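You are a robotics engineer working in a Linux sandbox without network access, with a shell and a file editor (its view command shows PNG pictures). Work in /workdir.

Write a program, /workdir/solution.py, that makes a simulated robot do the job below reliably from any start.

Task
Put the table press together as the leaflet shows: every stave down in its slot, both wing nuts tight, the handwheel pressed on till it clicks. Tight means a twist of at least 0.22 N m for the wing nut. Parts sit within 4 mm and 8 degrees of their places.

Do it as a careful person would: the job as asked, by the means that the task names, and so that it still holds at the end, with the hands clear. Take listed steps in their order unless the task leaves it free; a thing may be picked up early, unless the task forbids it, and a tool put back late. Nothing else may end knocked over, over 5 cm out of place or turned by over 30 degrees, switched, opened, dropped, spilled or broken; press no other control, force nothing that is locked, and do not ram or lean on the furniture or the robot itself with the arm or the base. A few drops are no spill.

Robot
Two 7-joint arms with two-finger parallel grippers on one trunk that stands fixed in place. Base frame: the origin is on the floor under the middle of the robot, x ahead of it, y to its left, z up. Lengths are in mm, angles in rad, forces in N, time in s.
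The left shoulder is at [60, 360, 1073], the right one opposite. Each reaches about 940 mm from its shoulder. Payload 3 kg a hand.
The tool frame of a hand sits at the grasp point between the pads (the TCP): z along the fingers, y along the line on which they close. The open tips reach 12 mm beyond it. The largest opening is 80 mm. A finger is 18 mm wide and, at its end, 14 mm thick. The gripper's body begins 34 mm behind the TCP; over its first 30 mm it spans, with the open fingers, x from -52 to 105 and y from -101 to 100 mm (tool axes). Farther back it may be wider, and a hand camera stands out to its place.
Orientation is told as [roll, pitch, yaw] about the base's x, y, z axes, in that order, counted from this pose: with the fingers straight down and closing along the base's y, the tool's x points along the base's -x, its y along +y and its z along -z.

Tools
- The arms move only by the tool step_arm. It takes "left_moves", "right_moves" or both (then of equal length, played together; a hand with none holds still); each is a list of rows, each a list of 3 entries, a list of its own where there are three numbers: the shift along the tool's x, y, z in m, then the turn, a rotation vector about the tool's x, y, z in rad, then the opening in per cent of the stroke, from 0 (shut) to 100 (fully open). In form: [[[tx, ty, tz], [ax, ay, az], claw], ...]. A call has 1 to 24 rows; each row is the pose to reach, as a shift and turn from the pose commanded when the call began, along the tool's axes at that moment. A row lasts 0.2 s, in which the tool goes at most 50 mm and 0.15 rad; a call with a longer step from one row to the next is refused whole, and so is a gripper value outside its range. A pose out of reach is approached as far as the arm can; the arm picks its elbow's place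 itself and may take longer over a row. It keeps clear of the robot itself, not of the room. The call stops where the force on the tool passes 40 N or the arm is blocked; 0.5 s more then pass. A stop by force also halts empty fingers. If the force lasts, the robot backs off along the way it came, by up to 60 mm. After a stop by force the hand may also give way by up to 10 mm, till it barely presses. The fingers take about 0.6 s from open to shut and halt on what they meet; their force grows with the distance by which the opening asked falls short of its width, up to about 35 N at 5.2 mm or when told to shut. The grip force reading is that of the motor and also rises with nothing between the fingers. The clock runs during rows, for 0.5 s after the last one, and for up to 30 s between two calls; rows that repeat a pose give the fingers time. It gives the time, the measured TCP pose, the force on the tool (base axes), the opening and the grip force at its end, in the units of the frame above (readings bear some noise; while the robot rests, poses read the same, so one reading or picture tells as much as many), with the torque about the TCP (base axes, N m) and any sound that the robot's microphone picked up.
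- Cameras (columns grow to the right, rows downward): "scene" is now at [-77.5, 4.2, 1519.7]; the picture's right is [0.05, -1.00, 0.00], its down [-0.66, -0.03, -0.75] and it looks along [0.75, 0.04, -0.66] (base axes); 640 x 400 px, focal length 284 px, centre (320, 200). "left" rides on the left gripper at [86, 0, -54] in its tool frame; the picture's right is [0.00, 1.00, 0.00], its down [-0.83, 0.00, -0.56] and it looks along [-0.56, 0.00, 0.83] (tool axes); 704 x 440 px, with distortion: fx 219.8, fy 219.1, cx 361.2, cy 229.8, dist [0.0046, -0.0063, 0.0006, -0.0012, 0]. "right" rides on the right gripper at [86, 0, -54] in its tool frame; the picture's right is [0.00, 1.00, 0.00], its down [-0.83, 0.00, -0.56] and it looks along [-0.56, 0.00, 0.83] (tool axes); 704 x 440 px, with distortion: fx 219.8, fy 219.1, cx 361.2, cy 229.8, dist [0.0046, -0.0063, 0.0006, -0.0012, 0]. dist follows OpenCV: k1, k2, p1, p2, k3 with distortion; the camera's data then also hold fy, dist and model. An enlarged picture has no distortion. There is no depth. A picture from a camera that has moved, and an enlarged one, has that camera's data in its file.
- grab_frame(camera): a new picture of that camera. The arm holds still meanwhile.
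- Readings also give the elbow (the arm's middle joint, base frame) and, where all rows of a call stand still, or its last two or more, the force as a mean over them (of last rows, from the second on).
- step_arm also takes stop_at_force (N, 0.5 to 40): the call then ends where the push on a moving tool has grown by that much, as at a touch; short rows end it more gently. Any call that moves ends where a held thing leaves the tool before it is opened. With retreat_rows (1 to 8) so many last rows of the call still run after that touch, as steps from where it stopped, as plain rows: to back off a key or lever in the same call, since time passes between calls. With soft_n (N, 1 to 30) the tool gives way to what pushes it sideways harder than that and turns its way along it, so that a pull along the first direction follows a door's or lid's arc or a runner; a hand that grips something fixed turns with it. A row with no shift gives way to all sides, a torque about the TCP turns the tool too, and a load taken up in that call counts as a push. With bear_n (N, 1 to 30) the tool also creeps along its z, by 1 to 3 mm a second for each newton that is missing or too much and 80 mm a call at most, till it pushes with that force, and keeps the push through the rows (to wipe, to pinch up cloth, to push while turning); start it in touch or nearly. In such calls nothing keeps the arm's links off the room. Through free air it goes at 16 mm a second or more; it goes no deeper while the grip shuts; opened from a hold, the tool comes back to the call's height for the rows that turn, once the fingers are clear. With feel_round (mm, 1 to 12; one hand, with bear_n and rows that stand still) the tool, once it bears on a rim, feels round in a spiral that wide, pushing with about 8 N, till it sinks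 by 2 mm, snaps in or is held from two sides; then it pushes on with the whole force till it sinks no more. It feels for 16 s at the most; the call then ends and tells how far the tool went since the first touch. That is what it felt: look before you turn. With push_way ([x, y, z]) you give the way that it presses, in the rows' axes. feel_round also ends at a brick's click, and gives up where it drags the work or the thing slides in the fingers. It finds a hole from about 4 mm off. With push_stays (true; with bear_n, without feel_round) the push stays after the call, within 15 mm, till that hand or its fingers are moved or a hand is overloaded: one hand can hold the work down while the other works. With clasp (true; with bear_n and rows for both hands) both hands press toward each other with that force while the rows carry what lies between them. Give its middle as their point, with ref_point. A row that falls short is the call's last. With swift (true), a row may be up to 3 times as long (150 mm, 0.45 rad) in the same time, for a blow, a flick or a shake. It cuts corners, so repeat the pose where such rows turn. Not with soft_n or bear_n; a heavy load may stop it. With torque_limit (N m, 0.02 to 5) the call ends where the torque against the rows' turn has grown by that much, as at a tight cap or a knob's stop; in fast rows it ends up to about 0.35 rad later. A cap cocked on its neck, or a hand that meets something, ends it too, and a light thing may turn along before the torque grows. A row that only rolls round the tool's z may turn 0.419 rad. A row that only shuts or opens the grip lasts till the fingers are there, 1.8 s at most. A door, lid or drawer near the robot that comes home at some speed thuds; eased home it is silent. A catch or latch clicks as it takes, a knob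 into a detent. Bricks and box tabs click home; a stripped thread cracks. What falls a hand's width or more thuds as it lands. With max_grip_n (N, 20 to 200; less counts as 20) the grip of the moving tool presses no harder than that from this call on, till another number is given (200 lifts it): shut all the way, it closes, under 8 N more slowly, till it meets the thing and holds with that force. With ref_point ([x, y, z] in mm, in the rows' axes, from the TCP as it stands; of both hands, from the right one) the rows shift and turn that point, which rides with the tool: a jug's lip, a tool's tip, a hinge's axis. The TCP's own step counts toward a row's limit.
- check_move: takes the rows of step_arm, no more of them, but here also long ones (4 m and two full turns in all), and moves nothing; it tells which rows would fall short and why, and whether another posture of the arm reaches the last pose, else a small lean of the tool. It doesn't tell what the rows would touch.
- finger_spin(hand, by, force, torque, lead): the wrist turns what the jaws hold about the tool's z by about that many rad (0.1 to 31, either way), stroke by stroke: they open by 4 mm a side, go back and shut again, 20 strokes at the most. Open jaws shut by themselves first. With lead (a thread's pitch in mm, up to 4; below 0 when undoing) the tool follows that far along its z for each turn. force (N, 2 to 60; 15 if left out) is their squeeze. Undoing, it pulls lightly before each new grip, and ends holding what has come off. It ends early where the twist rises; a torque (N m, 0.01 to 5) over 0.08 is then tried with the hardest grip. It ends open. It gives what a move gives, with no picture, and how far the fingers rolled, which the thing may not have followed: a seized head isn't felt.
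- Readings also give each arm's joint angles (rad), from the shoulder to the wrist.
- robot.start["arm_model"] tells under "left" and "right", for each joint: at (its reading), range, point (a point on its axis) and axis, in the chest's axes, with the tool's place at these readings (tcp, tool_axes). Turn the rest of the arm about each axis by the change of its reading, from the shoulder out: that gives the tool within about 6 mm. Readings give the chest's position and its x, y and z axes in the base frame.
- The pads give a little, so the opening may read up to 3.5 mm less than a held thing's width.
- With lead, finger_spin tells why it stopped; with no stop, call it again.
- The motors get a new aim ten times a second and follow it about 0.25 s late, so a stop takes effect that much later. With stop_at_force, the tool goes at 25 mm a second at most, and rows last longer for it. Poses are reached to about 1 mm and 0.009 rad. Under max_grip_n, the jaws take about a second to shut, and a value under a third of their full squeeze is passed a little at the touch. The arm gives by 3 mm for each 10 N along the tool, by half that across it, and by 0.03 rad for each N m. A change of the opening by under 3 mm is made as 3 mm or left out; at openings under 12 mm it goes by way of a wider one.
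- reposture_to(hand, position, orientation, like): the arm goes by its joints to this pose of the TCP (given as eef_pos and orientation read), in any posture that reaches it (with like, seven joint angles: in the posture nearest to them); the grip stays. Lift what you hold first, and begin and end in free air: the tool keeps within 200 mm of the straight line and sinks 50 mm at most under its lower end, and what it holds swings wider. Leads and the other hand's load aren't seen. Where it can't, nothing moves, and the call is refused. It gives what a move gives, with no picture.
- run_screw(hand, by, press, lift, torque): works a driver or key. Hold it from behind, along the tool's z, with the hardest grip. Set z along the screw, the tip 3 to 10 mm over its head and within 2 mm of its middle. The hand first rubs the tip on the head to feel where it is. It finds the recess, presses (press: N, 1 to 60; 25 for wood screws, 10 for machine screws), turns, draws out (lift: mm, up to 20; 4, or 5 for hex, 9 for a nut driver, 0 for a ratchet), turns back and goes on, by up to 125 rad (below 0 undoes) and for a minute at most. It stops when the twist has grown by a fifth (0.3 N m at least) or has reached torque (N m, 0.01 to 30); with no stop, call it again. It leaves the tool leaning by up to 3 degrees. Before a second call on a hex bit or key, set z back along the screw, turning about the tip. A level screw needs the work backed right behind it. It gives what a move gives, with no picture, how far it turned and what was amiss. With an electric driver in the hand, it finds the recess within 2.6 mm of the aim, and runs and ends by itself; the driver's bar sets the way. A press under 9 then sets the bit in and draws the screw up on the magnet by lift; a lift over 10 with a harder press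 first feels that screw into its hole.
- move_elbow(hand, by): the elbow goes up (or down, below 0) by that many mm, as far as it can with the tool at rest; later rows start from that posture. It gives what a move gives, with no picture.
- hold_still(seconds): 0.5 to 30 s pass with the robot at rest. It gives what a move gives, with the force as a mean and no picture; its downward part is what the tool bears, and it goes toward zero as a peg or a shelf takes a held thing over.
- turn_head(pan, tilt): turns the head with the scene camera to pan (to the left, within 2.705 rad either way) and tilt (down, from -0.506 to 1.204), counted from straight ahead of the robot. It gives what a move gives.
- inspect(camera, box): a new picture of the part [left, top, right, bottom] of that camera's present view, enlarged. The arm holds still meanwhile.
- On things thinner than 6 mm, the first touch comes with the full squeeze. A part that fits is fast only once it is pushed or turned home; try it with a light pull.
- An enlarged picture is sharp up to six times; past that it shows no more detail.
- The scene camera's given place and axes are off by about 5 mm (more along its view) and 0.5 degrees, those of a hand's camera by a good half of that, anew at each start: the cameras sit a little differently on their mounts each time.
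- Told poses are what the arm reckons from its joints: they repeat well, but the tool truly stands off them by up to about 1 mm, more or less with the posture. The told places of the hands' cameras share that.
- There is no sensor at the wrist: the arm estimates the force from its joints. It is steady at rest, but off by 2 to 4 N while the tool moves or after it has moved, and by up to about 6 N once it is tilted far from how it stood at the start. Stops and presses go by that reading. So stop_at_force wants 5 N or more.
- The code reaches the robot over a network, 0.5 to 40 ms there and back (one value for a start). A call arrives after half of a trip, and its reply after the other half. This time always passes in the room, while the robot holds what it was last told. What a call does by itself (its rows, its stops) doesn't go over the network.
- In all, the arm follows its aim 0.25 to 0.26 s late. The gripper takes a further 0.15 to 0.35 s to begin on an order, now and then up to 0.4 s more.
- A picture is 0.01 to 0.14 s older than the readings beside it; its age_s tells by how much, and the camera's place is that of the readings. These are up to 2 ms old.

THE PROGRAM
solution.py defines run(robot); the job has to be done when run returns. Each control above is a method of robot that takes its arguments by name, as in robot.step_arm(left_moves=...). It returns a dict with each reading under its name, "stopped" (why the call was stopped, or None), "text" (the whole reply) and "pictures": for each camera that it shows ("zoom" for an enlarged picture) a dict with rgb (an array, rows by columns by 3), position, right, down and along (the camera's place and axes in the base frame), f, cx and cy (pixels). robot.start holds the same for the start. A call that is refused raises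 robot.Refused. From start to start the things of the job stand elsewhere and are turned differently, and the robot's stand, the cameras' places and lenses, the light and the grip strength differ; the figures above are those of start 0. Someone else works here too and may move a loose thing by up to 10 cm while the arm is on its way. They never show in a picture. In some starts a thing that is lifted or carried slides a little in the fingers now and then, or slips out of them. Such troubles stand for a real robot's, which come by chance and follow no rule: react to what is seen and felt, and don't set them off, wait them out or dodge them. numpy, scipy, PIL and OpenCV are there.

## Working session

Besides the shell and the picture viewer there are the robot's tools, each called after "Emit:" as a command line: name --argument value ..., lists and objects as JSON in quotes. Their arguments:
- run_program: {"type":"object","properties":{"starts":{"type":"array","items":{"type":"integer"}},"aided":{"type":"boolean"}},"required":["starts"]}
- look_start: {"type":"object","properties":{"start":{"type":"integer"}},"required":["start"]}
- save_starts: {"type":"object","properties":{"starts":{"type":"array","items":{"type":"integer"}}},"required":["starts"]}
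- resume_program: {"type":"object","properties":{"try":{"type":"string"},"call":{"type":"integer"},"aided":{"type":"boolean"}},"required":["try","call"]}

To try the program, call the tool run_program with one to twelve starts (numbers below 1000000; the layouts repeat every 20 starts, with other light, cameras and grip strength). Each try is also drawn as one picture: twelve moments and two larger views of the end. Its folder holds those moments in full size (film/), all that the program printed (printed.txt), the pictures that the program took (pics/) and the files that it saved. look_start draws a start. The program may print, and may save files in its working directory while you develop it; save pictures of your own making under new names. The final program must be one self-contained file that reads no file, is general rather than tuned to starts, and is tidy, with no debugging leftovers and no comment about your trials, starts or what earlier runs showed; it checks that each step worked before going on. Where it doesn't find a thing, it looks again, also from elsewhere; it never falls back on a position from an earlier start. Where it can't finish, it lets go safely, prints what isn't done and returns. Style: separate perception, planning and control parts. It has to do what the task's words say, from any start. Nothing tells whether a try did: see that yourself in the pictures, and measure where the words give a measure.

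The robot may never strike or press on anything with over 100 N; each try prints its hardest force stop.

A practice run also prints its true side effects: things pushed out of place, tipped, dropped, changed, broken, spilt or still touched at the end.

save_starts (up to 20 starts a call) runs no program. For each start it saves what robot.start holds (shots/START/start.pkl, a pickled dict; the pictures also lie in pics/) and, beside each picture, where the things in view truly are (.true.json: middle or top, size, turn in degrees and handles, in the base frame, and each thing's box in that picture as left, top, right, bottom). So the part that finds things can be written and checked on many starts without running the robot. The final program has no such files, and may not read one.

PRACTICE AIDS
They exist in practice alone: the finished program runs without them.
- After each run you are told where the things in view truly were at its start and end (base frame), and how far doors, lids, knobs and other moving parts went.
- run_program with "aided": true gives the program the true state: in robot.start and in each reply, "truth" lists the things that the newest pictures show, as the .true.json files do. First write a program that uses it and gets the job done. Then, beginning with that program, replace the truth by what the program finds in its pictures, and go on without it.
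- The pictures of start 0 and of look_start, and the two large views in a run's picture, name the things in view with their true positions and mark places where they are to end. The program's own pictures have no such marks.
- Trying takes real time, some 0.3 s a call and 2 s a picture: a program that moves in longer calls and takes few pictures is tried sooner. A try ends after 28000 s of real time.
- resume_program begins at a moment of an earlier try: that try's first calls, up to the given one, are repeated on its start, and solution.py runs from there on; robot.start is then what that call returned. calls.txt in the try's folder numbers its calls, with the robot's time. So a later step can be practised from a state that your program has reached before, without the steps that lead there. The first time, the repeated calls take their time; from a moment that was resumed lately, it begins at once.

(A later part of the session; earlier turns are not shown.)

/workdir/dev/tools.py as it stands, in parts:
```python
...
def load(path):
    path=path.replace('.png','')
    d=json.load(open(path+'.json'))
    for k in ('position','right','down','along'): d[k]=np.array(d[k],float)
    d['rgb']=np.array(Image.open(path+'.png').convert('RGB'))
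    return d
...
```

View /tmp/e1.png

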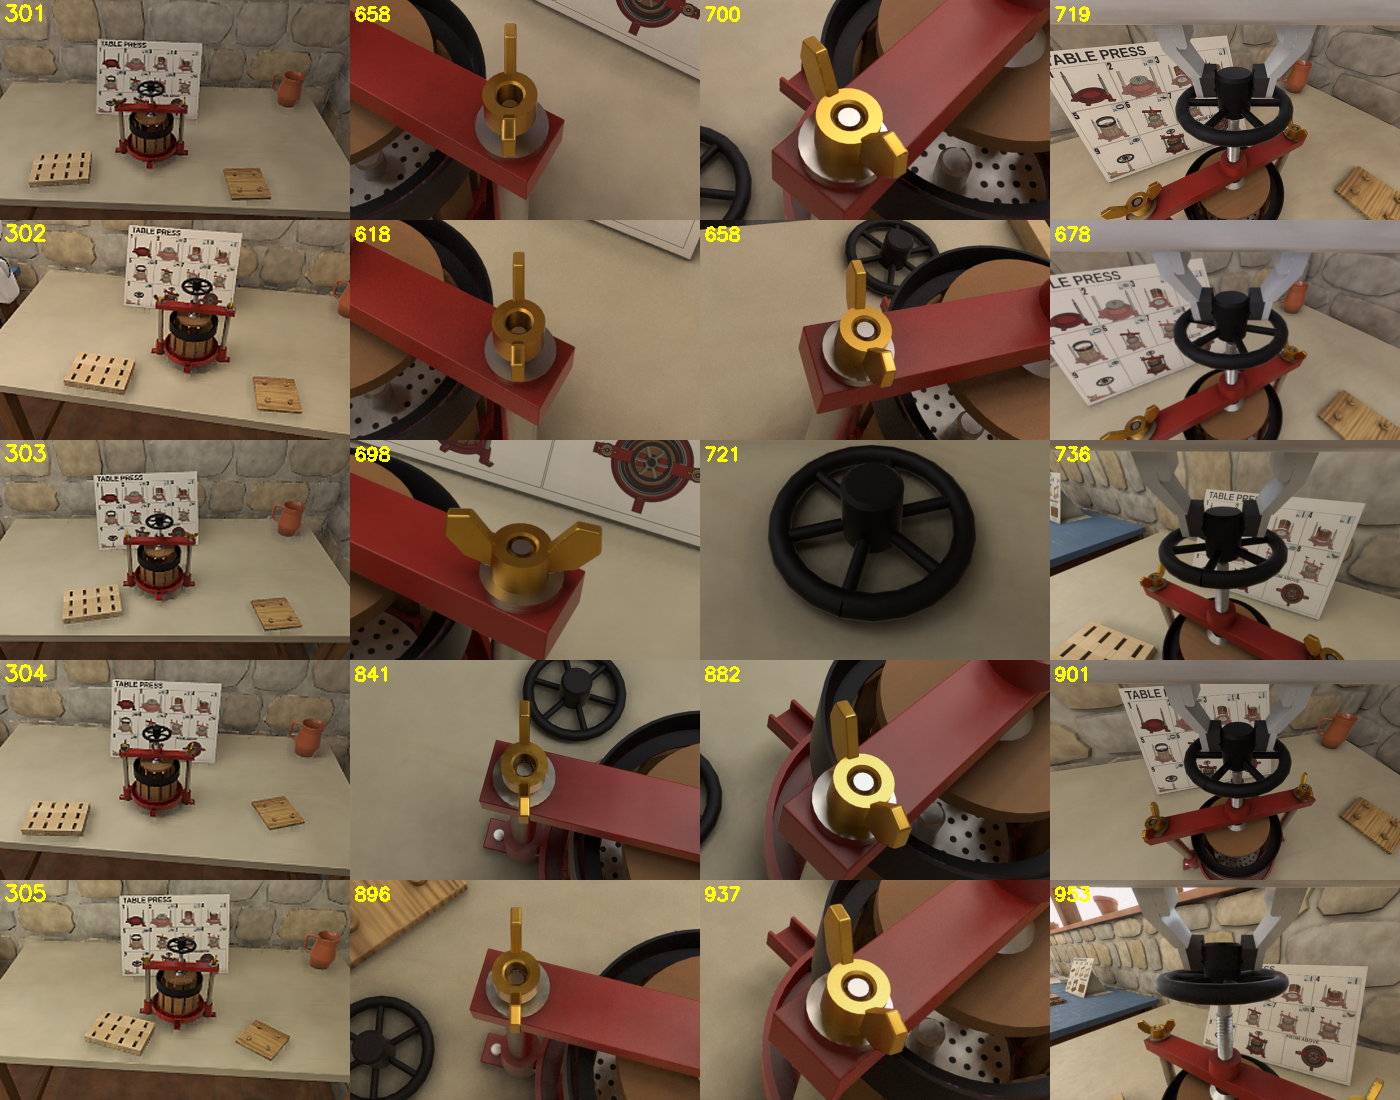

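View /tmp/e2.png

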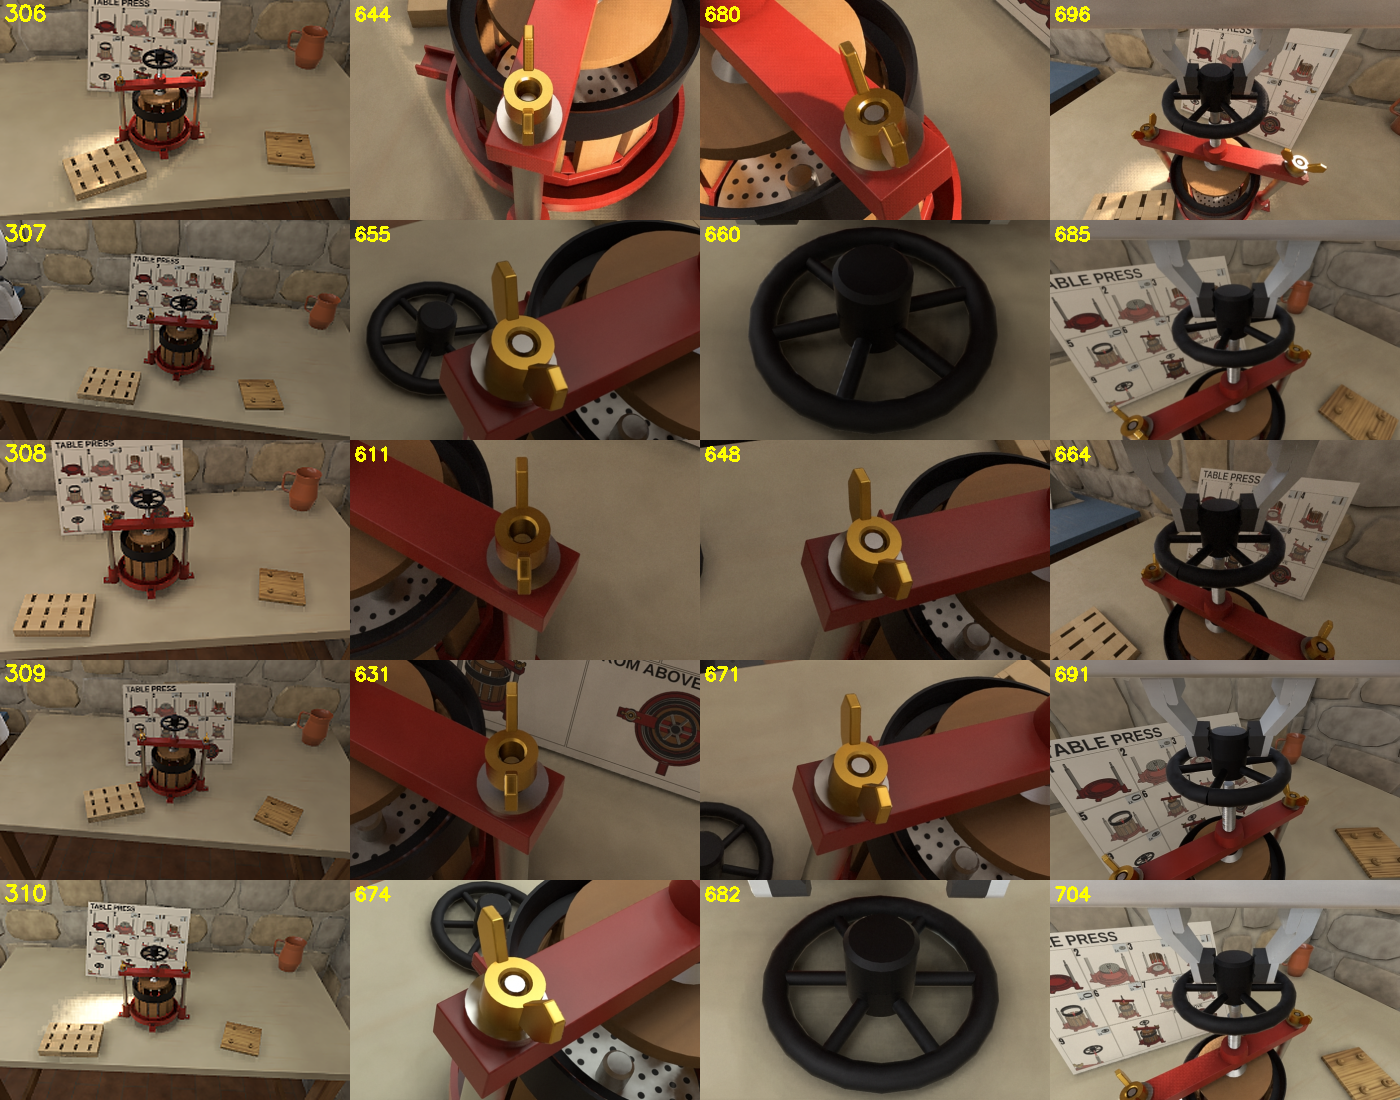

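```bash
cd /workdir && cat src/b_perception.py
```

```text
# =============================================================================
# Perception: models are laid over enlarged pictures, edge on edge
# =============================================================================

CAMERA_IN_TOOL = pose((86, 0, -54), Rotation.from_matrix(
    np.c_[(0, 1, 0), (-0.8268, 0, -0.5625), (-0.5625, 0, 0.8268)]).as_matrix())
ANGLE_BINS = 8
STAVE_TINT = (0.28, 0.30)   # log(red / green) and log(green / blue), beyond those of the table
STAVE_BODY = np.array(list(product((-10, 0, 10), (-2.5, 2.5), np.linspace(3, 97, 12))))


def camera_pose(picture):
    axes = np.c_[picture["right"], picture["down"], picture["along"]]
    return pose(picture["position"], Rotation.from_matrix(axes).as_matrix())


def direction_bins(runs):
    return np.round(np.arctan2(runs[..., 1], runs[..., 0]) * ANGLE_BINS / math.pi).astype(int) % ANGLE_BINS


class View:
    """A picture, the place of its camera, and the things that may hide others in it."""

    def __init__(self, picture, mount, screens):
        self.told = camera_pose(picture)
        self.at = self.told @ mount
        self.focal = picture["f"]
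        self.centre = np.array([picture["cx"], picture["cy"]]) - 0.5
        self.image = cv2.GaussianBlur(picture["rgb"].astype(np.float32), (0, 0), 1.0)
        self.size = np.array(self.image.shape[1::-1])
        self.screens = screens
        self.spreads = {}

    def project(self, points):
        local = (points - self.at[:3, 3]) @ self.at[:3, :3]
        return local[..., :2] / np.maximum(local[..., 2:], 1.0) * self.focal + self.centre

    def holds(self, pixels, border=4):
        return ((pixels > border) & (pixels < self.size - border)).all(-1)

    def pixels_per_mm(self, point):
        return self.focal / max((point - self.at[:3, 3]) @ self.at[:3, 2], 1.0)

    def unhidden(self, points, things):
        eye = self.at[:3, 3]
        free = np.ones(len(points), bool)
        for thing in things:
            back = inverse(thing.at)
            free &= ~thing.shape.hides(carry(back, points), carry(back, eye))
        return free

    def screens_of(self, thing):
        return [other for other in self.screens if not other.astray and other not in (thing, *thing.includes)]

    def edges_of(self, thing, at, alone=False):
        """Points and directions of the edges that the camera would see with the thing at this pose."""
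        points, ways, rods = np.split(thing.shape.edges, [3, 6], 1)
        points, ways = carry(at, points), ways @ at[:3, :3].T
        points = points + rods * unit(np.cross(ways, points - self.at[:3, 3]))
        keep = self.holds(self.project(points)) | alone
        points, ways = points[keep], ways[keep]
        keep = self.unhidden(points, [Thing(thing.shape, at)] + ([] if alone else self.screens_of(thing)))
        return points[keep], ways[keep]

    @cached_property
    def slopes(self):
        """For each of several directions, how clearly an edge runs that way at each pixel."""
        dx, dy = (cv2.Sobel(self.image, cv2.CV_32F, k, 1 - k) / 4 for k in (1, 0))
        xx, yy, xy = (dx * dx).sum(2), (dy * dy).sum(2), (dx * dy).sum(2)
        power = np.hypot(xx - yy, 2 * xy) + 1e-6
        clear = power / (power + self.faint ** 2 * 4)
        angles = np.arange(ANGLE_BINS) * 2 * math.pi / ANGLE_BINS
        return [clear * np.maximum(((yy - xx) * math.cos(a) - 2 * xy * math.sin(a)) / power, 0) ** 3
                for a in angles]

    def overlook(self, things):
        """Wipes out the slopes that these things account for, and those as weak as the ripples of a glare."""
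        steps = cv2.morphologyEx(self.image, cv2.MORPH_GRADIENT, np.ones((3, 3), np.uint8))
        bold = np.clip(np.linalg.norm(steps, axis=2) / (np.linalg.norm(self.image, axis=2) + 9) / 0.04 - 0.75, 0, 1)
        self.slopes = [slope * bold for slope in self.slopes]
        for thing in things:
            points, ways = self.edges_of(thing, thing.at)
            strokes = self.project(points[:, None] + ways[:, None] * [[-6], [6]])
            bins = direction_bins(strokes[:, 1] - strokes[:, 0])
            width = int(np.clip(2.6 * self.pixels_per_mm(thing.place), 3, 15))
            for k, slope in enumerate(self.slopes):
                alike = strokes[np.abs(wrap(bins - k, ANGLE_BINS)) <= 1]
                cv2.polylines(slope, list(alike.round().astype(np.int32)), False, 0, width)
        self.spreads = {}

    @cached_property
    def faint(self):
        """The step in colour over two pixels below which an edge is lost in the grain."""
        steps = np.linalg.norm(self.image[::3, 2::3] - self.image[::3, :-2:3], axis=2)
        return max(1.5, 2.0 * float(np.percentile(steps, 35)))

    def likeness(self, pixels, runs, reach, shown=1.0):
        """For sets of pixels: how clearly edges run these ways within reach of them."""
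        size = 2 * max(step for step in (0, 1, 2, 3, 4, 6, 9, 13, 19, 28) if step <= 1.1 * reach) + 1
        if size not in self.spreads:
            disc = cv2.getStructuringElement(cv2.MORPH_ELLIPSE, (size, size))
            maps = np.stack([cv2.blur(cv2.dilate(m.astype(np.float32), disc), (size, size)) for m in self.slopes])
            self.spreads = dict(list(self.spreads.items())[-3:])
            self.spreads[size] = np.pad(maps - 0.5 * maps.mean(0), ((0, 0), (1, 1), (1, 1)))
        spots = np.clip(np.round(pixels).astype(int) + 1, 0, self.size + 1)
        return (self.spreads[size][direction_bins(runs), spots[..., 1], spots[..., 0]] * shown).mean(-1)

    def scores(self, thing, at, shifts, step, bare=None):
        """How well the thing fits the picture after each of these shifts, which lie a step apart."""
        points, ways = self.edges_of(thing, at, alone=True)
        every = len(points) // 91 + 1
        points, ways = points[::every], ways[::every]
        pixels = self.project(points + shifts[:, None])
        return self.likeness(pixels, self.project(points + ways) - self.project(points),
                             0.5 * step * min(self.pixels_per_mm(np.r_[at[:2, 3], TABLE]), 12),
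                             1.0 if bare is None else self.read(bare, pixels))

    @cached_property
    def ground(self):
        """For every fourth pixel of every fourth row, the point of the table's plane that lies behind it."""
        grid = np.stack(np.meshgrid(*(np.arange(0, n, 4) for n in self.size)), -1)
        rays = np.dstack([(grid - self.centre) / self.focal, np.ones(grid.shape[:2])]) @ self.at[:3, :3].T
        return self.at[:3, 3] + rays * (TABLE - self.at[2, 3]) / np.minimum(rays[..., 2:], -1e-3)

    def bare(self, things):
        """A small picture that tells where none of these things is seen."""
        free = self.unhidden(self.ground.reshape(-1, 3), things).reshape(self.ground.shape[:2])
        return cv2.erode(free.astype(np.uint8), np.ones((3, 3), np.uint8))

    def read(self, small, pixels):
        """The values of a small picture at these pixels; 0 outside it."""
        spots = np.clip(pixels, 0, self.size - 1).astype(int) // 4
        return small[spots[..., 1], spots[..., 0]] * self.holds(pixels, 0)

    def wood(self, known):
        """A small picture: 1 where it shows a stave's tint that no known thing explains, -1 where it shows no stave."""
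        logs, bare = np.log(self.image[::4, ::4] + 6), self.bare(known) > 0
        tints, ahead = logs[..., :2] - logs[..., 1:], self.ground[..., 0] - known[0].place[0]
        table = bare & (ahead > TABLE_FRONT) & (ahead < 150)
        usual = np.median(tints[table] if table.any() else tints[0], 0)
        unlike = np.linalg.norm(tints - usual - STAVE_TINT, axis=2)
        wooden = [thing for thing in known if thing.shape in (STAVE, HEAD, BOARD, LEAFLET)]
        return np.where(unlike < 0.13, self.bare(wooden), 0).astype(int) - (unlike > np.where(bare, 0.13, 0.35))

    def votes(self, wood, points, thing):
        """What such a picture tells of points at which a stave may be; 0 for those that are hidden."""
        return self.read(wood, self.project(points)) * self.unhidden(points, self.screens_of(thing))

    def nearest_edges(self, pixels, along, reach):
        """How far to the side of each pixel the likeliest edge lies, and how strong that is."""
        across = np.c_[-along[:, 1], along[:, 0]]
        steps = np.arange(-math.ceil(reach) - 1, math.ceil(reach) + 1.1, 0.5)
        profile = 0
        for k in (-2, 0, 2):
            spots = (pixels + k * along)[:, None] + steps[:, None] * across[:, None]
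            profile += cv2.remap(self.image, spots.astype(np.float32), None, cv2.INTER_LINEAR,
                                 borderMode=cv2.BORDER_REPLICATE) / 3
        rise = np.linalg.norm(profile[:, 2:] - profile[:, :-2], axis=2)
        before, here, after, steps = rise[:, :-2], rise[:, 1:-1], rise[:, 2:], steps[2:-2]
        peaks = (here >= after) & (here > before) & (here > self.faint / 2)
        merit = peaks * np.sqrt(here) * np.exp(-0.5 * (steps / (0.6 * reach)) ** 2)
        best = np.arange(len(pixels)), merit.argmax(1)
        bend = np.minimum(before[best] - 2 * here[best] + after[best], -1e-6)
        offset = steps[best[1]] + np.clip(0.25 * (before[best] - after[best]) / bend, -0.5, 0.5)
        return offset, here[best] * peaks[best] / self.faint


@dataclass
class Match:
    """A pose found for a thing; support is the share of its visible edge points that the picture bears out."""
    at: np.ndarray
    support: float = 0.0
    count: int = 0
    strain: float = 0.0


def moved(at, twist, frame):
    """The pose after a shift twist[:3] and a turn twist[3:], both in the given frame."""
    return frame @ pose(twist[:3], Rotation.from_rotvec(twist[3:]).as_matrix()) @ inverse(frame) @ at


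def sweep(views, thing, frame, middle, spans, keep):
    """Tries a grid of twists around the middle one; gives the best few and the grid's half steps."""
    at = moved(thing.at, middle, frame)
    sights = [(view, *view.edges_of(thing, at)) for view in views]
    sights = [sight for sight in sights if len(sight[1]) >= 8]
    if not sights:
        return [middle], np.zeros(6)
    arms = carry(inverse(frame), np.vstack([sight[1] for sight in sights])) - middle[:3]
    levers = np.r_[1, 1, 1, np.sqrt((arms ** 2).sum(1).mean() - (arms ** 2).mean(0))]
    step = 0.8
    while np.prod(2 * np.round(spans * levers / step) + 1) > 5000:
        step *= 1.15
    counts = np.round(spans * levers / step).astype(int)
    axes = [np.arange(-n, n + 1) * step / lever for n, lever in zip(counts, levers)]
    twists = middle + np.stack(np.meshgrid(*axes), -1).reshape(-1, 6)
    turns = frame[:3, :3] @ Rotation.from_rotvec(twists[:, 3:]).as_matrix()
    scores, best = 0, []
    for view, points, ways in sights:
        strokes = np.stack([points, points + ways])[:, ::math.ceil(len(points) / 160)]
        first, second = (view.project(ends @ turns.transpose(0, 2, 1) + carry(frame, twists[:, None, :3]))
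                         for ends in carry(inverse(frame) @ thing.at @ inverse(at), strokes))
        reach = 0.5 * step * view.pixels_per_mm(points.mean(0))
        scores += view.likeness(first, second - first, reach) * len(points) / len(arms)
    while len(best) < keep and scores.max() > -1:
        best.append(twists[scores.argmax()])
        scores[(np.abs(twists - best[-1]) * levers).max(1) < 2.5 * step] = -1
    return best, np.where(counts > 0, step / levers, 0) * (step > 1.6)


def edge_equations(view, thing, at, frame, reach_mm):
    """Edge offsets in pixels, their weights, and how they change with twists of the thing and the camera."""
    points, ways = view.edges_of(thing, at)
    if len(points) < 6:
        return np.zeros(0), np.zeros(0), np.zeros((0, 12))
    pixels = view.project(points)
    along = unit(view.project(points + ways) - pixels)
    reach = np.clip(reach_mm * view.pixels_per_mm(points.mean(0)), 2.0, 24.0)
    offsets, strength = view.nearest_edges(pixels, along, reach)
    weights = np.minimum(strength / 3, 1) / (1 + (offsets / (0.35 * reach)) ** 2) ** 2
    seen = carry(inverse(view.at), points)
    across = np.c_[-along[:, 1], along[:, 0]]
    pull = np.c_[across, -(across * seen[:, :2]).sum(1) / seen[:, 2]] * view.focal / seen[:, 2:]
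    push = pull @ view.at[:3, :3].T @ frame[:3, :3]
    slopes = np.c_[push, np.cross(carry(inverse(frame), points), push), -pull, -np.cross(seen, pull)]
    return offsets, weights, slopes


def refine(views, thing, frame, twist, spans, reaches=(2.0, 1.5, 1.2, 0.9, 0.7, 0.7)):
    """Draws the model's edges onto the pictures', against springs that hold it to the expected pose."""
    def equations(reach):
        at, pivot = moved(thing.at, twist, frame), shifted(frame, frame[:3, :3] @ twist[:3])
        return map(np.concatenate, zip(*(edge_equations(view, thing, at, pivot, reach) for view in views)))

    springs = np.diag((2 / spans) ** 2)
    for offsets, weights, slopes in map(equations, reaches):
        scaled = slopes[:, :6].T * weights / 4
        twist = twist + np.linalg.solve(scaled @ slopes[:, :6] + springs, scaled @ offsets - springs @ twist)
    _, weights, _ = equations(1.6)
    support = float(np.mean(np.minimum(weights / 0.5, 1))) if len(weights) else 0.0
    return Match(moved(thing.at, twist, frame), support, len(weights), float(((twist / spans) ** 2).sum()))


def match(views, thing, spans, frame=None, keep=3):
    """Finds the thing within these spans (3 shifts, 3 turns, in its own or the given frame) of its pose."""
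    frame = thing.at if frame is None else frame
    spans = np.array(spans, float)
    starts, finer = sweep(views, thing, frame, np.zeros(6), spans, keep)
    while finer.any():
        found = [sweep(views, thing, frame, start, finer, 1) for start in starts]
        starts, finer = [f[0][0] for f in found], found[0][1]
    matches = [refine(views, thing, frame, start, spans) for start in [np.zeros(6)] + starts]
    return max(matches, key=lambda m: (m.support - 0.04 * m.strain) * min(m.count, 0.8 * matches[0].count + 1))


def match_edge_on(view, stave, tool):
    """A stave in the fingers shows its narrow side: how far it has slid along its length, and little else."""
    def fit(at):
        return refine([view], Thing(STAVE, at, includes=(stave,)), pose(tool[:3, 3], at[:3, :3]), np.zeros(6),
                      np.array([0.3, 1.0, 1.0, 0.02, 0.003, 0.01]), (1.2, 0.9, 0.7, 0.7))

    def tints(at):
        spots = np.clip(view.project(carry(at, side)), 0, view.size - 1).astype(int)
        return np.diff(np.log(view.image[spots[:, 1], spots[:, 0]] + 1))

    eye = carry(inverse(stave.at), view.at[:3, 3])
    side = np.linspace(*((math.copysign(STAVE_HALF[0], eye[0]), 0, z) for z in (1.5, 98.5)), 98)
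    aside = max((0, -1.2, 1.2, -2.4, 2.4), key=lambda y: fit(stave.at @ upright(y=y)).support - 0.03 * abs(y))
    slides = np.arange(-24, 29, 1.5)
    found = [fit(stave.at @ upright(y=aside, z=-by)) for by in slides]
    unmoved, far = found[np.abs(slides).argmin()], np.abs(slides) > 4
< truncated lines 274-296 >
...es the base or the rack to where a close view shows it; none if that is unclear."""
    near, far = (match([view], holder, (span, span, 1, 0.004, 0.004, 0.006)) for span in (1.5, 5))
    seen = far if far.support > near.support + 0.15 else near
    return seen.at @ inverse(holder.at) if seen.support > 0.65 and seen.count > 60 else np.eye(4)


def rests_of(shape, turns, *lies):
    """The poses in which a shape may rest on a level top: upright, or laid over by these rotations."""
    return [upright(yaw=yaw * DEG) @ (np.eye(4) if lie is None else shape.lying(lie))
            for lie in lies for yaw in turns]


RESTS = {shape.name: rests_of(shape, turns, None) for shape, turns in (
    (BASE, range(-15, 16, 5)), (RACK, range(-50, 51, 5)), (BOARD, range(-54, 55, 6)), (LEAFLET, range(-24, 25, 2)),
    (PLATE, [0]), (HOOP, [0]), (WASHER, [0]), (WHEEL, range(0, 60, 15)), (HEAD, range(0, 180, 5)),
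    (NUT, range(0, 180, 15)), (STAVE, range(0, 180, 15)))}
RESTS[STAVE.name] += rests_of(STAVE, range(0, 180, 5), turn("x", 90 * DEG), turn("y", 90 * DEG))
RESTS[NUT.name] += rests_of(NUT, range(0, 360, 15), turn("x", 124 * DEG),
                            *(turn("y", roll * DEG) @ turn("x", 90 * DEG) for roll in (-17, 17)))
RESTS_AFTER_FALL = {name: list(rests) for name, rests in RESTS.items()}
RESTS_AFTER_FALL[WHEEL.name] += rests_of(WHEEL, range(0, 360, 20), ON_ITS_SIDE[WHEEL], turn("x", math.pi))
RESTS_AFTER_FALL[HEAD.name] += rests_of(HEAD, range(0, 360, 6), turn("y", 114 * DEG))


def tiles_of(area, size):
    """The middles of the tiles, at most so wide, that cover an area; and the tiles' half sizes."""
    marks = [np.linspace(a, b, 2 * math.ceil((b - a) / size) + 1) for a, b in area]
    return [np.array([x, y, TABLE]) for x, y in product(*(m[1::2] for m in marks))], [m[1] - m[0] for m in marks]


def search(view, thing, area, step=6.0):
    """Scores the places on an area of the bare table for a thing; gives the best of each tile and rest."""
    bare = view.bare(view.screens_of(thing))
    middles, halves = tiles_of(area, 130)
    shifts = np.stack(np.meshgrid(*(np.arange(-half, half, step) for half in halves), 0), -1).reshape(-1, 3)
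    for middle, rest in product(middles, RESTS[thing.shape.name]):
        scale = view.pixels_per_mm(middle)
        if scale < 12 and view.holds(view.project(middle), -60 * scale):
            scores = view.scores(thing, shifted(rest, middle), shifts, step, bare)
            yield scores.max(), shifted(rest, middle + shifts[scores.argmax()]), [view]


def distinct(hits, thing, count, apart):
    """The best few hits that differ from one another, each as a thing at that pose and its views."""
    chosen = []
    for _, at, views in sorted(hits, key=lambda hit: -hit[0]):
        guess = Thing(thing.shape, at, includes=(thing, *thing.includes))
        if all(np.linalg.norm(guess.centre - other.centre) + 3 * apart * angle_between(at, other.at) > apart
               for other, _ in chosen):
            chosen.append((guess, views))
        if len(chosen) == count:
            break
    return chosen


def find(thing, looks):
    """Matches, the best first, for a thing that may be anywhere on the areas that these views show."""
    hits = [hit for view, area in looks for hit in search(view, thing, area)]
    matches = [match(views, guess, (7, 7, 2, 0.01, 0.01, 0.1), pose(guess.centre), keep=1)
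               for guess, views in distinct(hits, thing, 6, 20)]
    return sorted([Match(thing.at), *matches], key=lambda m: -m.support * m.count ** 0.5)


TIPS = Rotation.from_rotvec([np.zeros(3)] + [
    angle * DEG * turn("z", heading * DEG)[:, 0]
    for angle in (6, 12, 20, 30, 42, 56, 70) for heading in range(0, 360, 45)]).as_matrix()


def landings(shape, things, middle, half, step):
    """How a part may lie on a tile with the things on it: at each spot, tipped so that its centre is lowest.

    Gives poses with the part's centre at the origin, each with the places for that centre.
    """
    count = math.ceil((half + shape.radius) / step) + 1
    marks = np.arange(-count, count + 1) * step
    grid = np.stack(np.meshgrid(marks, marks, 0, indexing="ij"), -1).reshape(-1, 3)
    tops = [thing.place[2] + thing.shape.tops(carry(inverse(level(thing.at)), middle + grid), step / 2)
            for thing in things]
    relief = np.maximum(np.max(tops, 0), TABLE)
    spots = np.flatnonzero(np.abs(grid).max(1) <= half)
    balls = shape.balls[::math.ceil(len(shape.balls) / 130)]
    for rest in RESTS_AFTER_FALL[shape.name]:
        heading = turn("z", math.atan2(*(rest[1::-1, 2] + 0.01 * rest[1::-1, 0])))
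        rotations = heading @ TIPS @ heading.T @ rest[:3, :3]
        heights = np.array([(relief[spots[:, None] + np.round(arms[:, :2] / step).astype(int) @ (len(marks), 1)]
                             - arms[:, 2] + balls[:, 3]).max(1)
                            for arms in (balls[:, :3] - shape.centre) @ rotations.transpose(0, 2, 1)])
        lowest = (heights + 0.3 * (np.arange(len(TIPS)) > 0)[:, None]).argmin(0)
        flat = TABLE + carry(rest, shape.centre)[2]
        for k, height, kept in [(k, heights[k], lowest == k) for k in np.unique(lowest)] + [
                (0, np.full(len(spots), flat), (lowest > 0) | (heights[0] > flat + 2))]:
            if kept.any():
                places = np.c_[(middle + grid[spots])[:, :2], height]
                yield pose(-rotations[k] @ shape.centre, rotations[k]), places[kept]


def landing_hits(views, thing, known, area, step=4.0):
    """Poses, with scores, in which a part may have landed on an area."""
    middles, halves = tiles_of(area, 135)
    for middle in middles:
        for at, places in landings(thing.shape, known, middle, max(halves), step):
            usual = np.median(places, 0)
            scores = sum(view.scores(thing, shifted(at, usual), places - usual, step) for view in views)
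            yield scores.max(), shifted(at, places[scores.argmax()]), views


def stave_hits(views, woods, thing, area, step=4.0):
    """Poses, with scores, in which a stave fills the space where the views agree on its tint."""
    low = np.array([area[0][0] - 60, area[1][0] - 60, TABLE - 2 * step])
    sizes = np.ceil(np.array([np.ptp(area[0]) + 120, np.ptp(area[1]) + 120, 170]) / step).astype(int)
    cells = low + step * np.indices(sizes).reshape(3, -1).T
    votes = np.array([view.read(wood, view.project(cells)) for view, wood in zip(views, woods)])
    seeds = np.flatnonzero(((votes > 0).sum(0) > 1) & (cells[:, 2] >= TABLE))
    votes[:, seeds] = [view.votes(wood, cells[seeds], thing) for view, wood in zip(views, woods)]
    worth = np.maximum((votes > 0).sum(0) ** 2 - 5 * (votes < 0).sum(0), -2) - 20 * (cells[:, 2] < TABLE) - 0.5
    body, chance = STAVE_BODY - STAVE.centre, np.random.default_rng(0)

    def score(centres, turns):
        spots = np.round((centres[:, None] + body @ turns.as_matrix().transpose(0, 2, 1) - low) / step).astype(int)
        return worth[np.ravel_multi_index(spots.T, sizes, mode="clip")].mean(0)

    if not (worth > 1).any():
        return []
    centres = chance.choice(cells[worth > 1], 20000, p=worth[worth > 1] / worth[worth > 1].sum())
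    turns = Rotation.from_quat(chance.normal(size=(len(centres), 4)))
    best = np.argsort(-score(centres, turns))[:300]
    centres, turns = centres[best], turns[best]
    for spread in np.geomspace(8, 1, 60):
        twists = chance.normal(size=(len(centres), 6)) * (0.4, 0.4, 1, 0.01, 0.01, 0.06) * spread
        tries = centres + turns.apply(twists[:, :3]), turns * Rotation.from_rotvec(twists[:, 3:])
        better = (score(*tries) > score(centres, turns))[:, None]
        centres = np.where(better, tries[0], centres)
        turns = Rotation.from_quat(np.where(better, tries[1].as_quat(), turns.as_quat()))
    return [(value, pose(centre, rotation) @ pose(-STAVE.centre), views)
            for value, centre, rotation in zip(score(centres, turns), centres, turns.as_matrix())]


def settled(shape, at):
    """A measured pose; if it is next to one of rest on the table, then that."""
    at = at @ STAVE_FLIPPED if shape is STAVE and at[2, 2] < 0 else at
    rest = max(RESTS_AFTER_FALL[shape.name], key=lambda rest: rest[2, :3] @ at[2, :3])
    swing = Rotation.align_vectors([UP], [at[:3, :3] @ rest[2, :3]])[0]
    flat = shifted(shape.lying(swing.as_matrix() @ at[:3, :3]), (*carry(at, shape.centre)[:2], TABLE))
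    return flat if swing.magnitude() < 5 * DEG and abs((flat - at)[2] @ np.r_[shape.centre, 1]) < 3.5 else at


def find_fallen(thing, views, area, likely):
    """The best match for a part that may lie anyhow on an area or on the things there, or at a likely pose."""
    known = views[0].screens_of(thing)
    for view in views:
        view.overlook(known)
    swing, woods = min(7 / thing.shape.radius, 0.35), []
    if thing.shape is STAVE:
        spans, woods = (6, 6, 7, swing, swing, 0.45), [view.wood(known) for view in views]
        best = distinct(stave_hits(views, woods, thing, area), thing, 3, 12)
        guesses = [replace(guess, at=at) for guess, _ in best for at in spun(guess.at, 8)[:4]]
    else:
        spans = (4, 4, 5, swing, swing, 0.55 if thing.shape is WHEEL else swing)
        guesses = [guess for guess, _ in distinct(landing_hits(views, thing, known, area), thing, 14, 12)]
    guesses += [guess for guess, _ in distinct([(0, at, views) for at in likely], thing, len(likely), 3)]
    matches = [match(views, guess, spans, pose(guess.centre, guess.at[:3, :3]), keep=1) for guess in guesses]
    for found in matches if woods else ():
        tints = [view.votes(wood, carry(found.at, STAVE_BODY), thing) for view, wood in zip(views, woods)]
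        found.support += 0.4 * (np.mean(tints) - 0.35)

    def clarity(found):
        total = 0.0
        for view in views:
            points, ways = view.edges_of(thing, found.at)
            if len(points):
                pixels, reach = view.project(points), 0.8 * view.pixels_per_mm(points[0])
                total += len(points) * view.likeness(pixels, view.project(points + ways) - pixels, reach)
        return total / (found.count + 1)

    best = max(matches, key=lambda m: clarity(m) * math.sqrt(m.count) * max(m.support, 0), default=Match(thing.at))
    return replace(best, at=settled(thing.shape, best.at), support=min(best.support, clarity(best) + 0.2))


def calibrate(views, thing, close_up):
    """The pose of a fixed thing that a hand's camera saw in several views, and how that camera sits on its mount.

    The close-up shows the hand's own pads.  The unknowns are twists: of the thing, of the mount,
    and for each view a small one for the arm's own error.
    """
    pads = Thing(PADS, close_up.told @ inverse(CAMERA_IN_TOOL))
    close_up.screens = []
    shift = (pads.at - match([close_up], pads, (8, 8, 8, 0.001, 0.001, 0.001)).at)[:3, 3] @ close_up.told[:3, :3]
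    mount, wobbles = np.r_[shift, 0, 0, 0], np.zeros((len(views), 6))
    for view in views:
        view.at = view.told @ pose(shift)
    at = match(views[:1], thing, (36, 36, 3, 0.01, 0.01, 0.06)).at
    starts = [match([view], replace(thing, at=at), (7, 7, 4, 0.01, 0.01, 0.04)).at for view in views]
    springs = np.diag(np.r_[[10.0] * 3, 0.002, 0.002, 0.1, [3.0] * 3, [0.005] * 3,
                            np.tile([0.3] * 3 + [0.0007] * 3, len(views))] ** -2.0)
    for reach in (None, 1.5, 1.0, 0.7, 0.7, 0.7):
        close_up.at = moved(close_up.told, mount, close_up.told)
        offsets, weights, slopes = edge_equations(close_up, pads, pads.at, pads.at, 0.7)
        blocks = [(offsets, weights / 4, np.pad(slopes[:, 6:], ((0, 0), (6, wobbles.size))))]
        for k, view in enumerate(views):
            view.at = moved(view.told, mount + wobbles[k], view.told)
            offsets, weights, slopes = edge_equations(view, thing, at if reach else starts[k], at, reach or 0.7)
            if not reach:
                gap = inverse(at) @ starts[k]
                offsets = offsets + slopes[:, :6] @ np.r_[gap[:3, 3], Rotation.from_matrix(gap[:3, :3]).as_rotvec()]
            blocks.append((offsets, weights, np.c_[slopes, np.kron(np.eye(len(views))[k], slopes[:, 6:])]))
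        offsets, weights, slopes = map(np.concatenate, zip(*blocks))
        strain = np.r_[0, 0, 0, Rotation.from_matrix(at[:3, :3]).as_rotvec()[:2], 0, mount, wobbles.ravel()]
        scaled = slopes.T * weights / 4
        step = np.linalg.solve(scaled @ slopes + springs, scaled @ offsets - springs @ strain)
        at, mount, wobbles = moved(at, step[:6], at), mount + step[6:12], wobbles + step[12:].reshape(-1, 6)
    return at, moved(np.eye(4), mount, np.eye(4))


class Bench:
    """What stands on the table, as it was last seen."""

    def __init__(self):
        self.things = []

    def all(self, shape):
        return [thing for thing in self.things if thing.shape is shape]

    def one(self, shape):
        return self.all(shape)[0]

    @property
    def base(self):
        return self.one(BASE)

    def loose(self):
        return [thing for thing in self.things if not thing.holder and thing.shape not in (BASE, LEAFLET)]

    def held_by(self, holder):
        return [thing for thing in self.things if thing.holder is holder]

    def seats(self, shape):
        """The holders that take parts of a shape, each with a pose for one."""
        seats = [(self.base, self.base.at @ place) for _, kind, place in STEPS if kind is shape]
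        return seats + [(self.one(RACK), self.one(RACK).at @ place) for place in RACK_PLACES if shape is STAVE]

    def seated(self, shape, place):
        """The part that sits at a place of the base, if there is one."""
        return next((part for part in self.held_by(self.base)
                     if part.shape is shape and part.sits_in(self.base.at @ place)), None)

    def lodge(self, part, at):
        """Notes where a part was seen, and what holds it there.  The handwheel is held only once it has clicked."""
        part.at, part.holder, part.astray = at, None, False
        for holder, seat in self.seats(part.shape):
            if part.sits_in(seat) and part.shape is not WHEEL:
                part.at, part.holder = seat if holder.shape is RACK else at, holder

    def add(self, shape, at):
        holder = Thing(shape, at)
        self.things += [holder] + [Thing(part, at @ place, holder) for part, place in STOCK.get(shape, ())]

    def put(self, thing, at):
        """Notes a thing's new pose; what it holds goes along."""
        change = at @ inverse(thing.at)
        for other in [thing, *self.held_by(thing)]:
            other.at = change @ other.at

    def whole(self, thing):
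        """A rack or board together with the parts on it; any other thing by itself."""
        if thing.shape not in STOCK:
            return thing
        parts = self.held_by(thing)
        shape = thing.shape.joined([(part.shape, inverse(thing.at) @ part.at) for part in parts])
        return Thing(shape, thing.at, includes=(thing, *parts))
```

```bash
cd /workdir && cat > /tmp/before.py <<'EOF'
import sys, glob, json, cv2, numpy as np
rows=[]
for a in sys.argv[2:]:
    run,k=a.split(':'); k=int(k)
    pics=sorted(glob.glob(f'/workdir/runs/{run}/pics/*_zoom.png'),key=lambda p:int(p.split('/')[-1].split('_')[0]))
    n=[int(p.split('/')[-1].split('_')[0]) for p in pics]; i=n.index(k)
    row=[]
    for j in (i-2,i-1,i+3,i+7):
        p=pics[j]; im=cv2.imread(p)
        if json.load(open(p[:-3]+'json'))['position'][0]>0: im=im[::-1,::-1].copy()
        im=cv2.resize(im,(350,220),interpolation=cv2.INTER_AREA)
        cv2.putText(im,f'{run[-3:]}:{n[j]}',(4,20),0,0.6,(0,255,255),2); row.append(im)
    rows.append(np.hstack(row))
cv2.imwrite(sys.argv[1],np.vstack(rows))
EOF
python3 /tmp/before.py /tmp/e1.png 044_start303:423 044_start303:476 044_start304:66 044_start304:283 044_start304:331; python3 /tmp/before.py /tmp/e2.png 044_start305:544 044_start305:821 044_start309:453 043_start217:469 043_start219:513
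```

```text
(no output)
```

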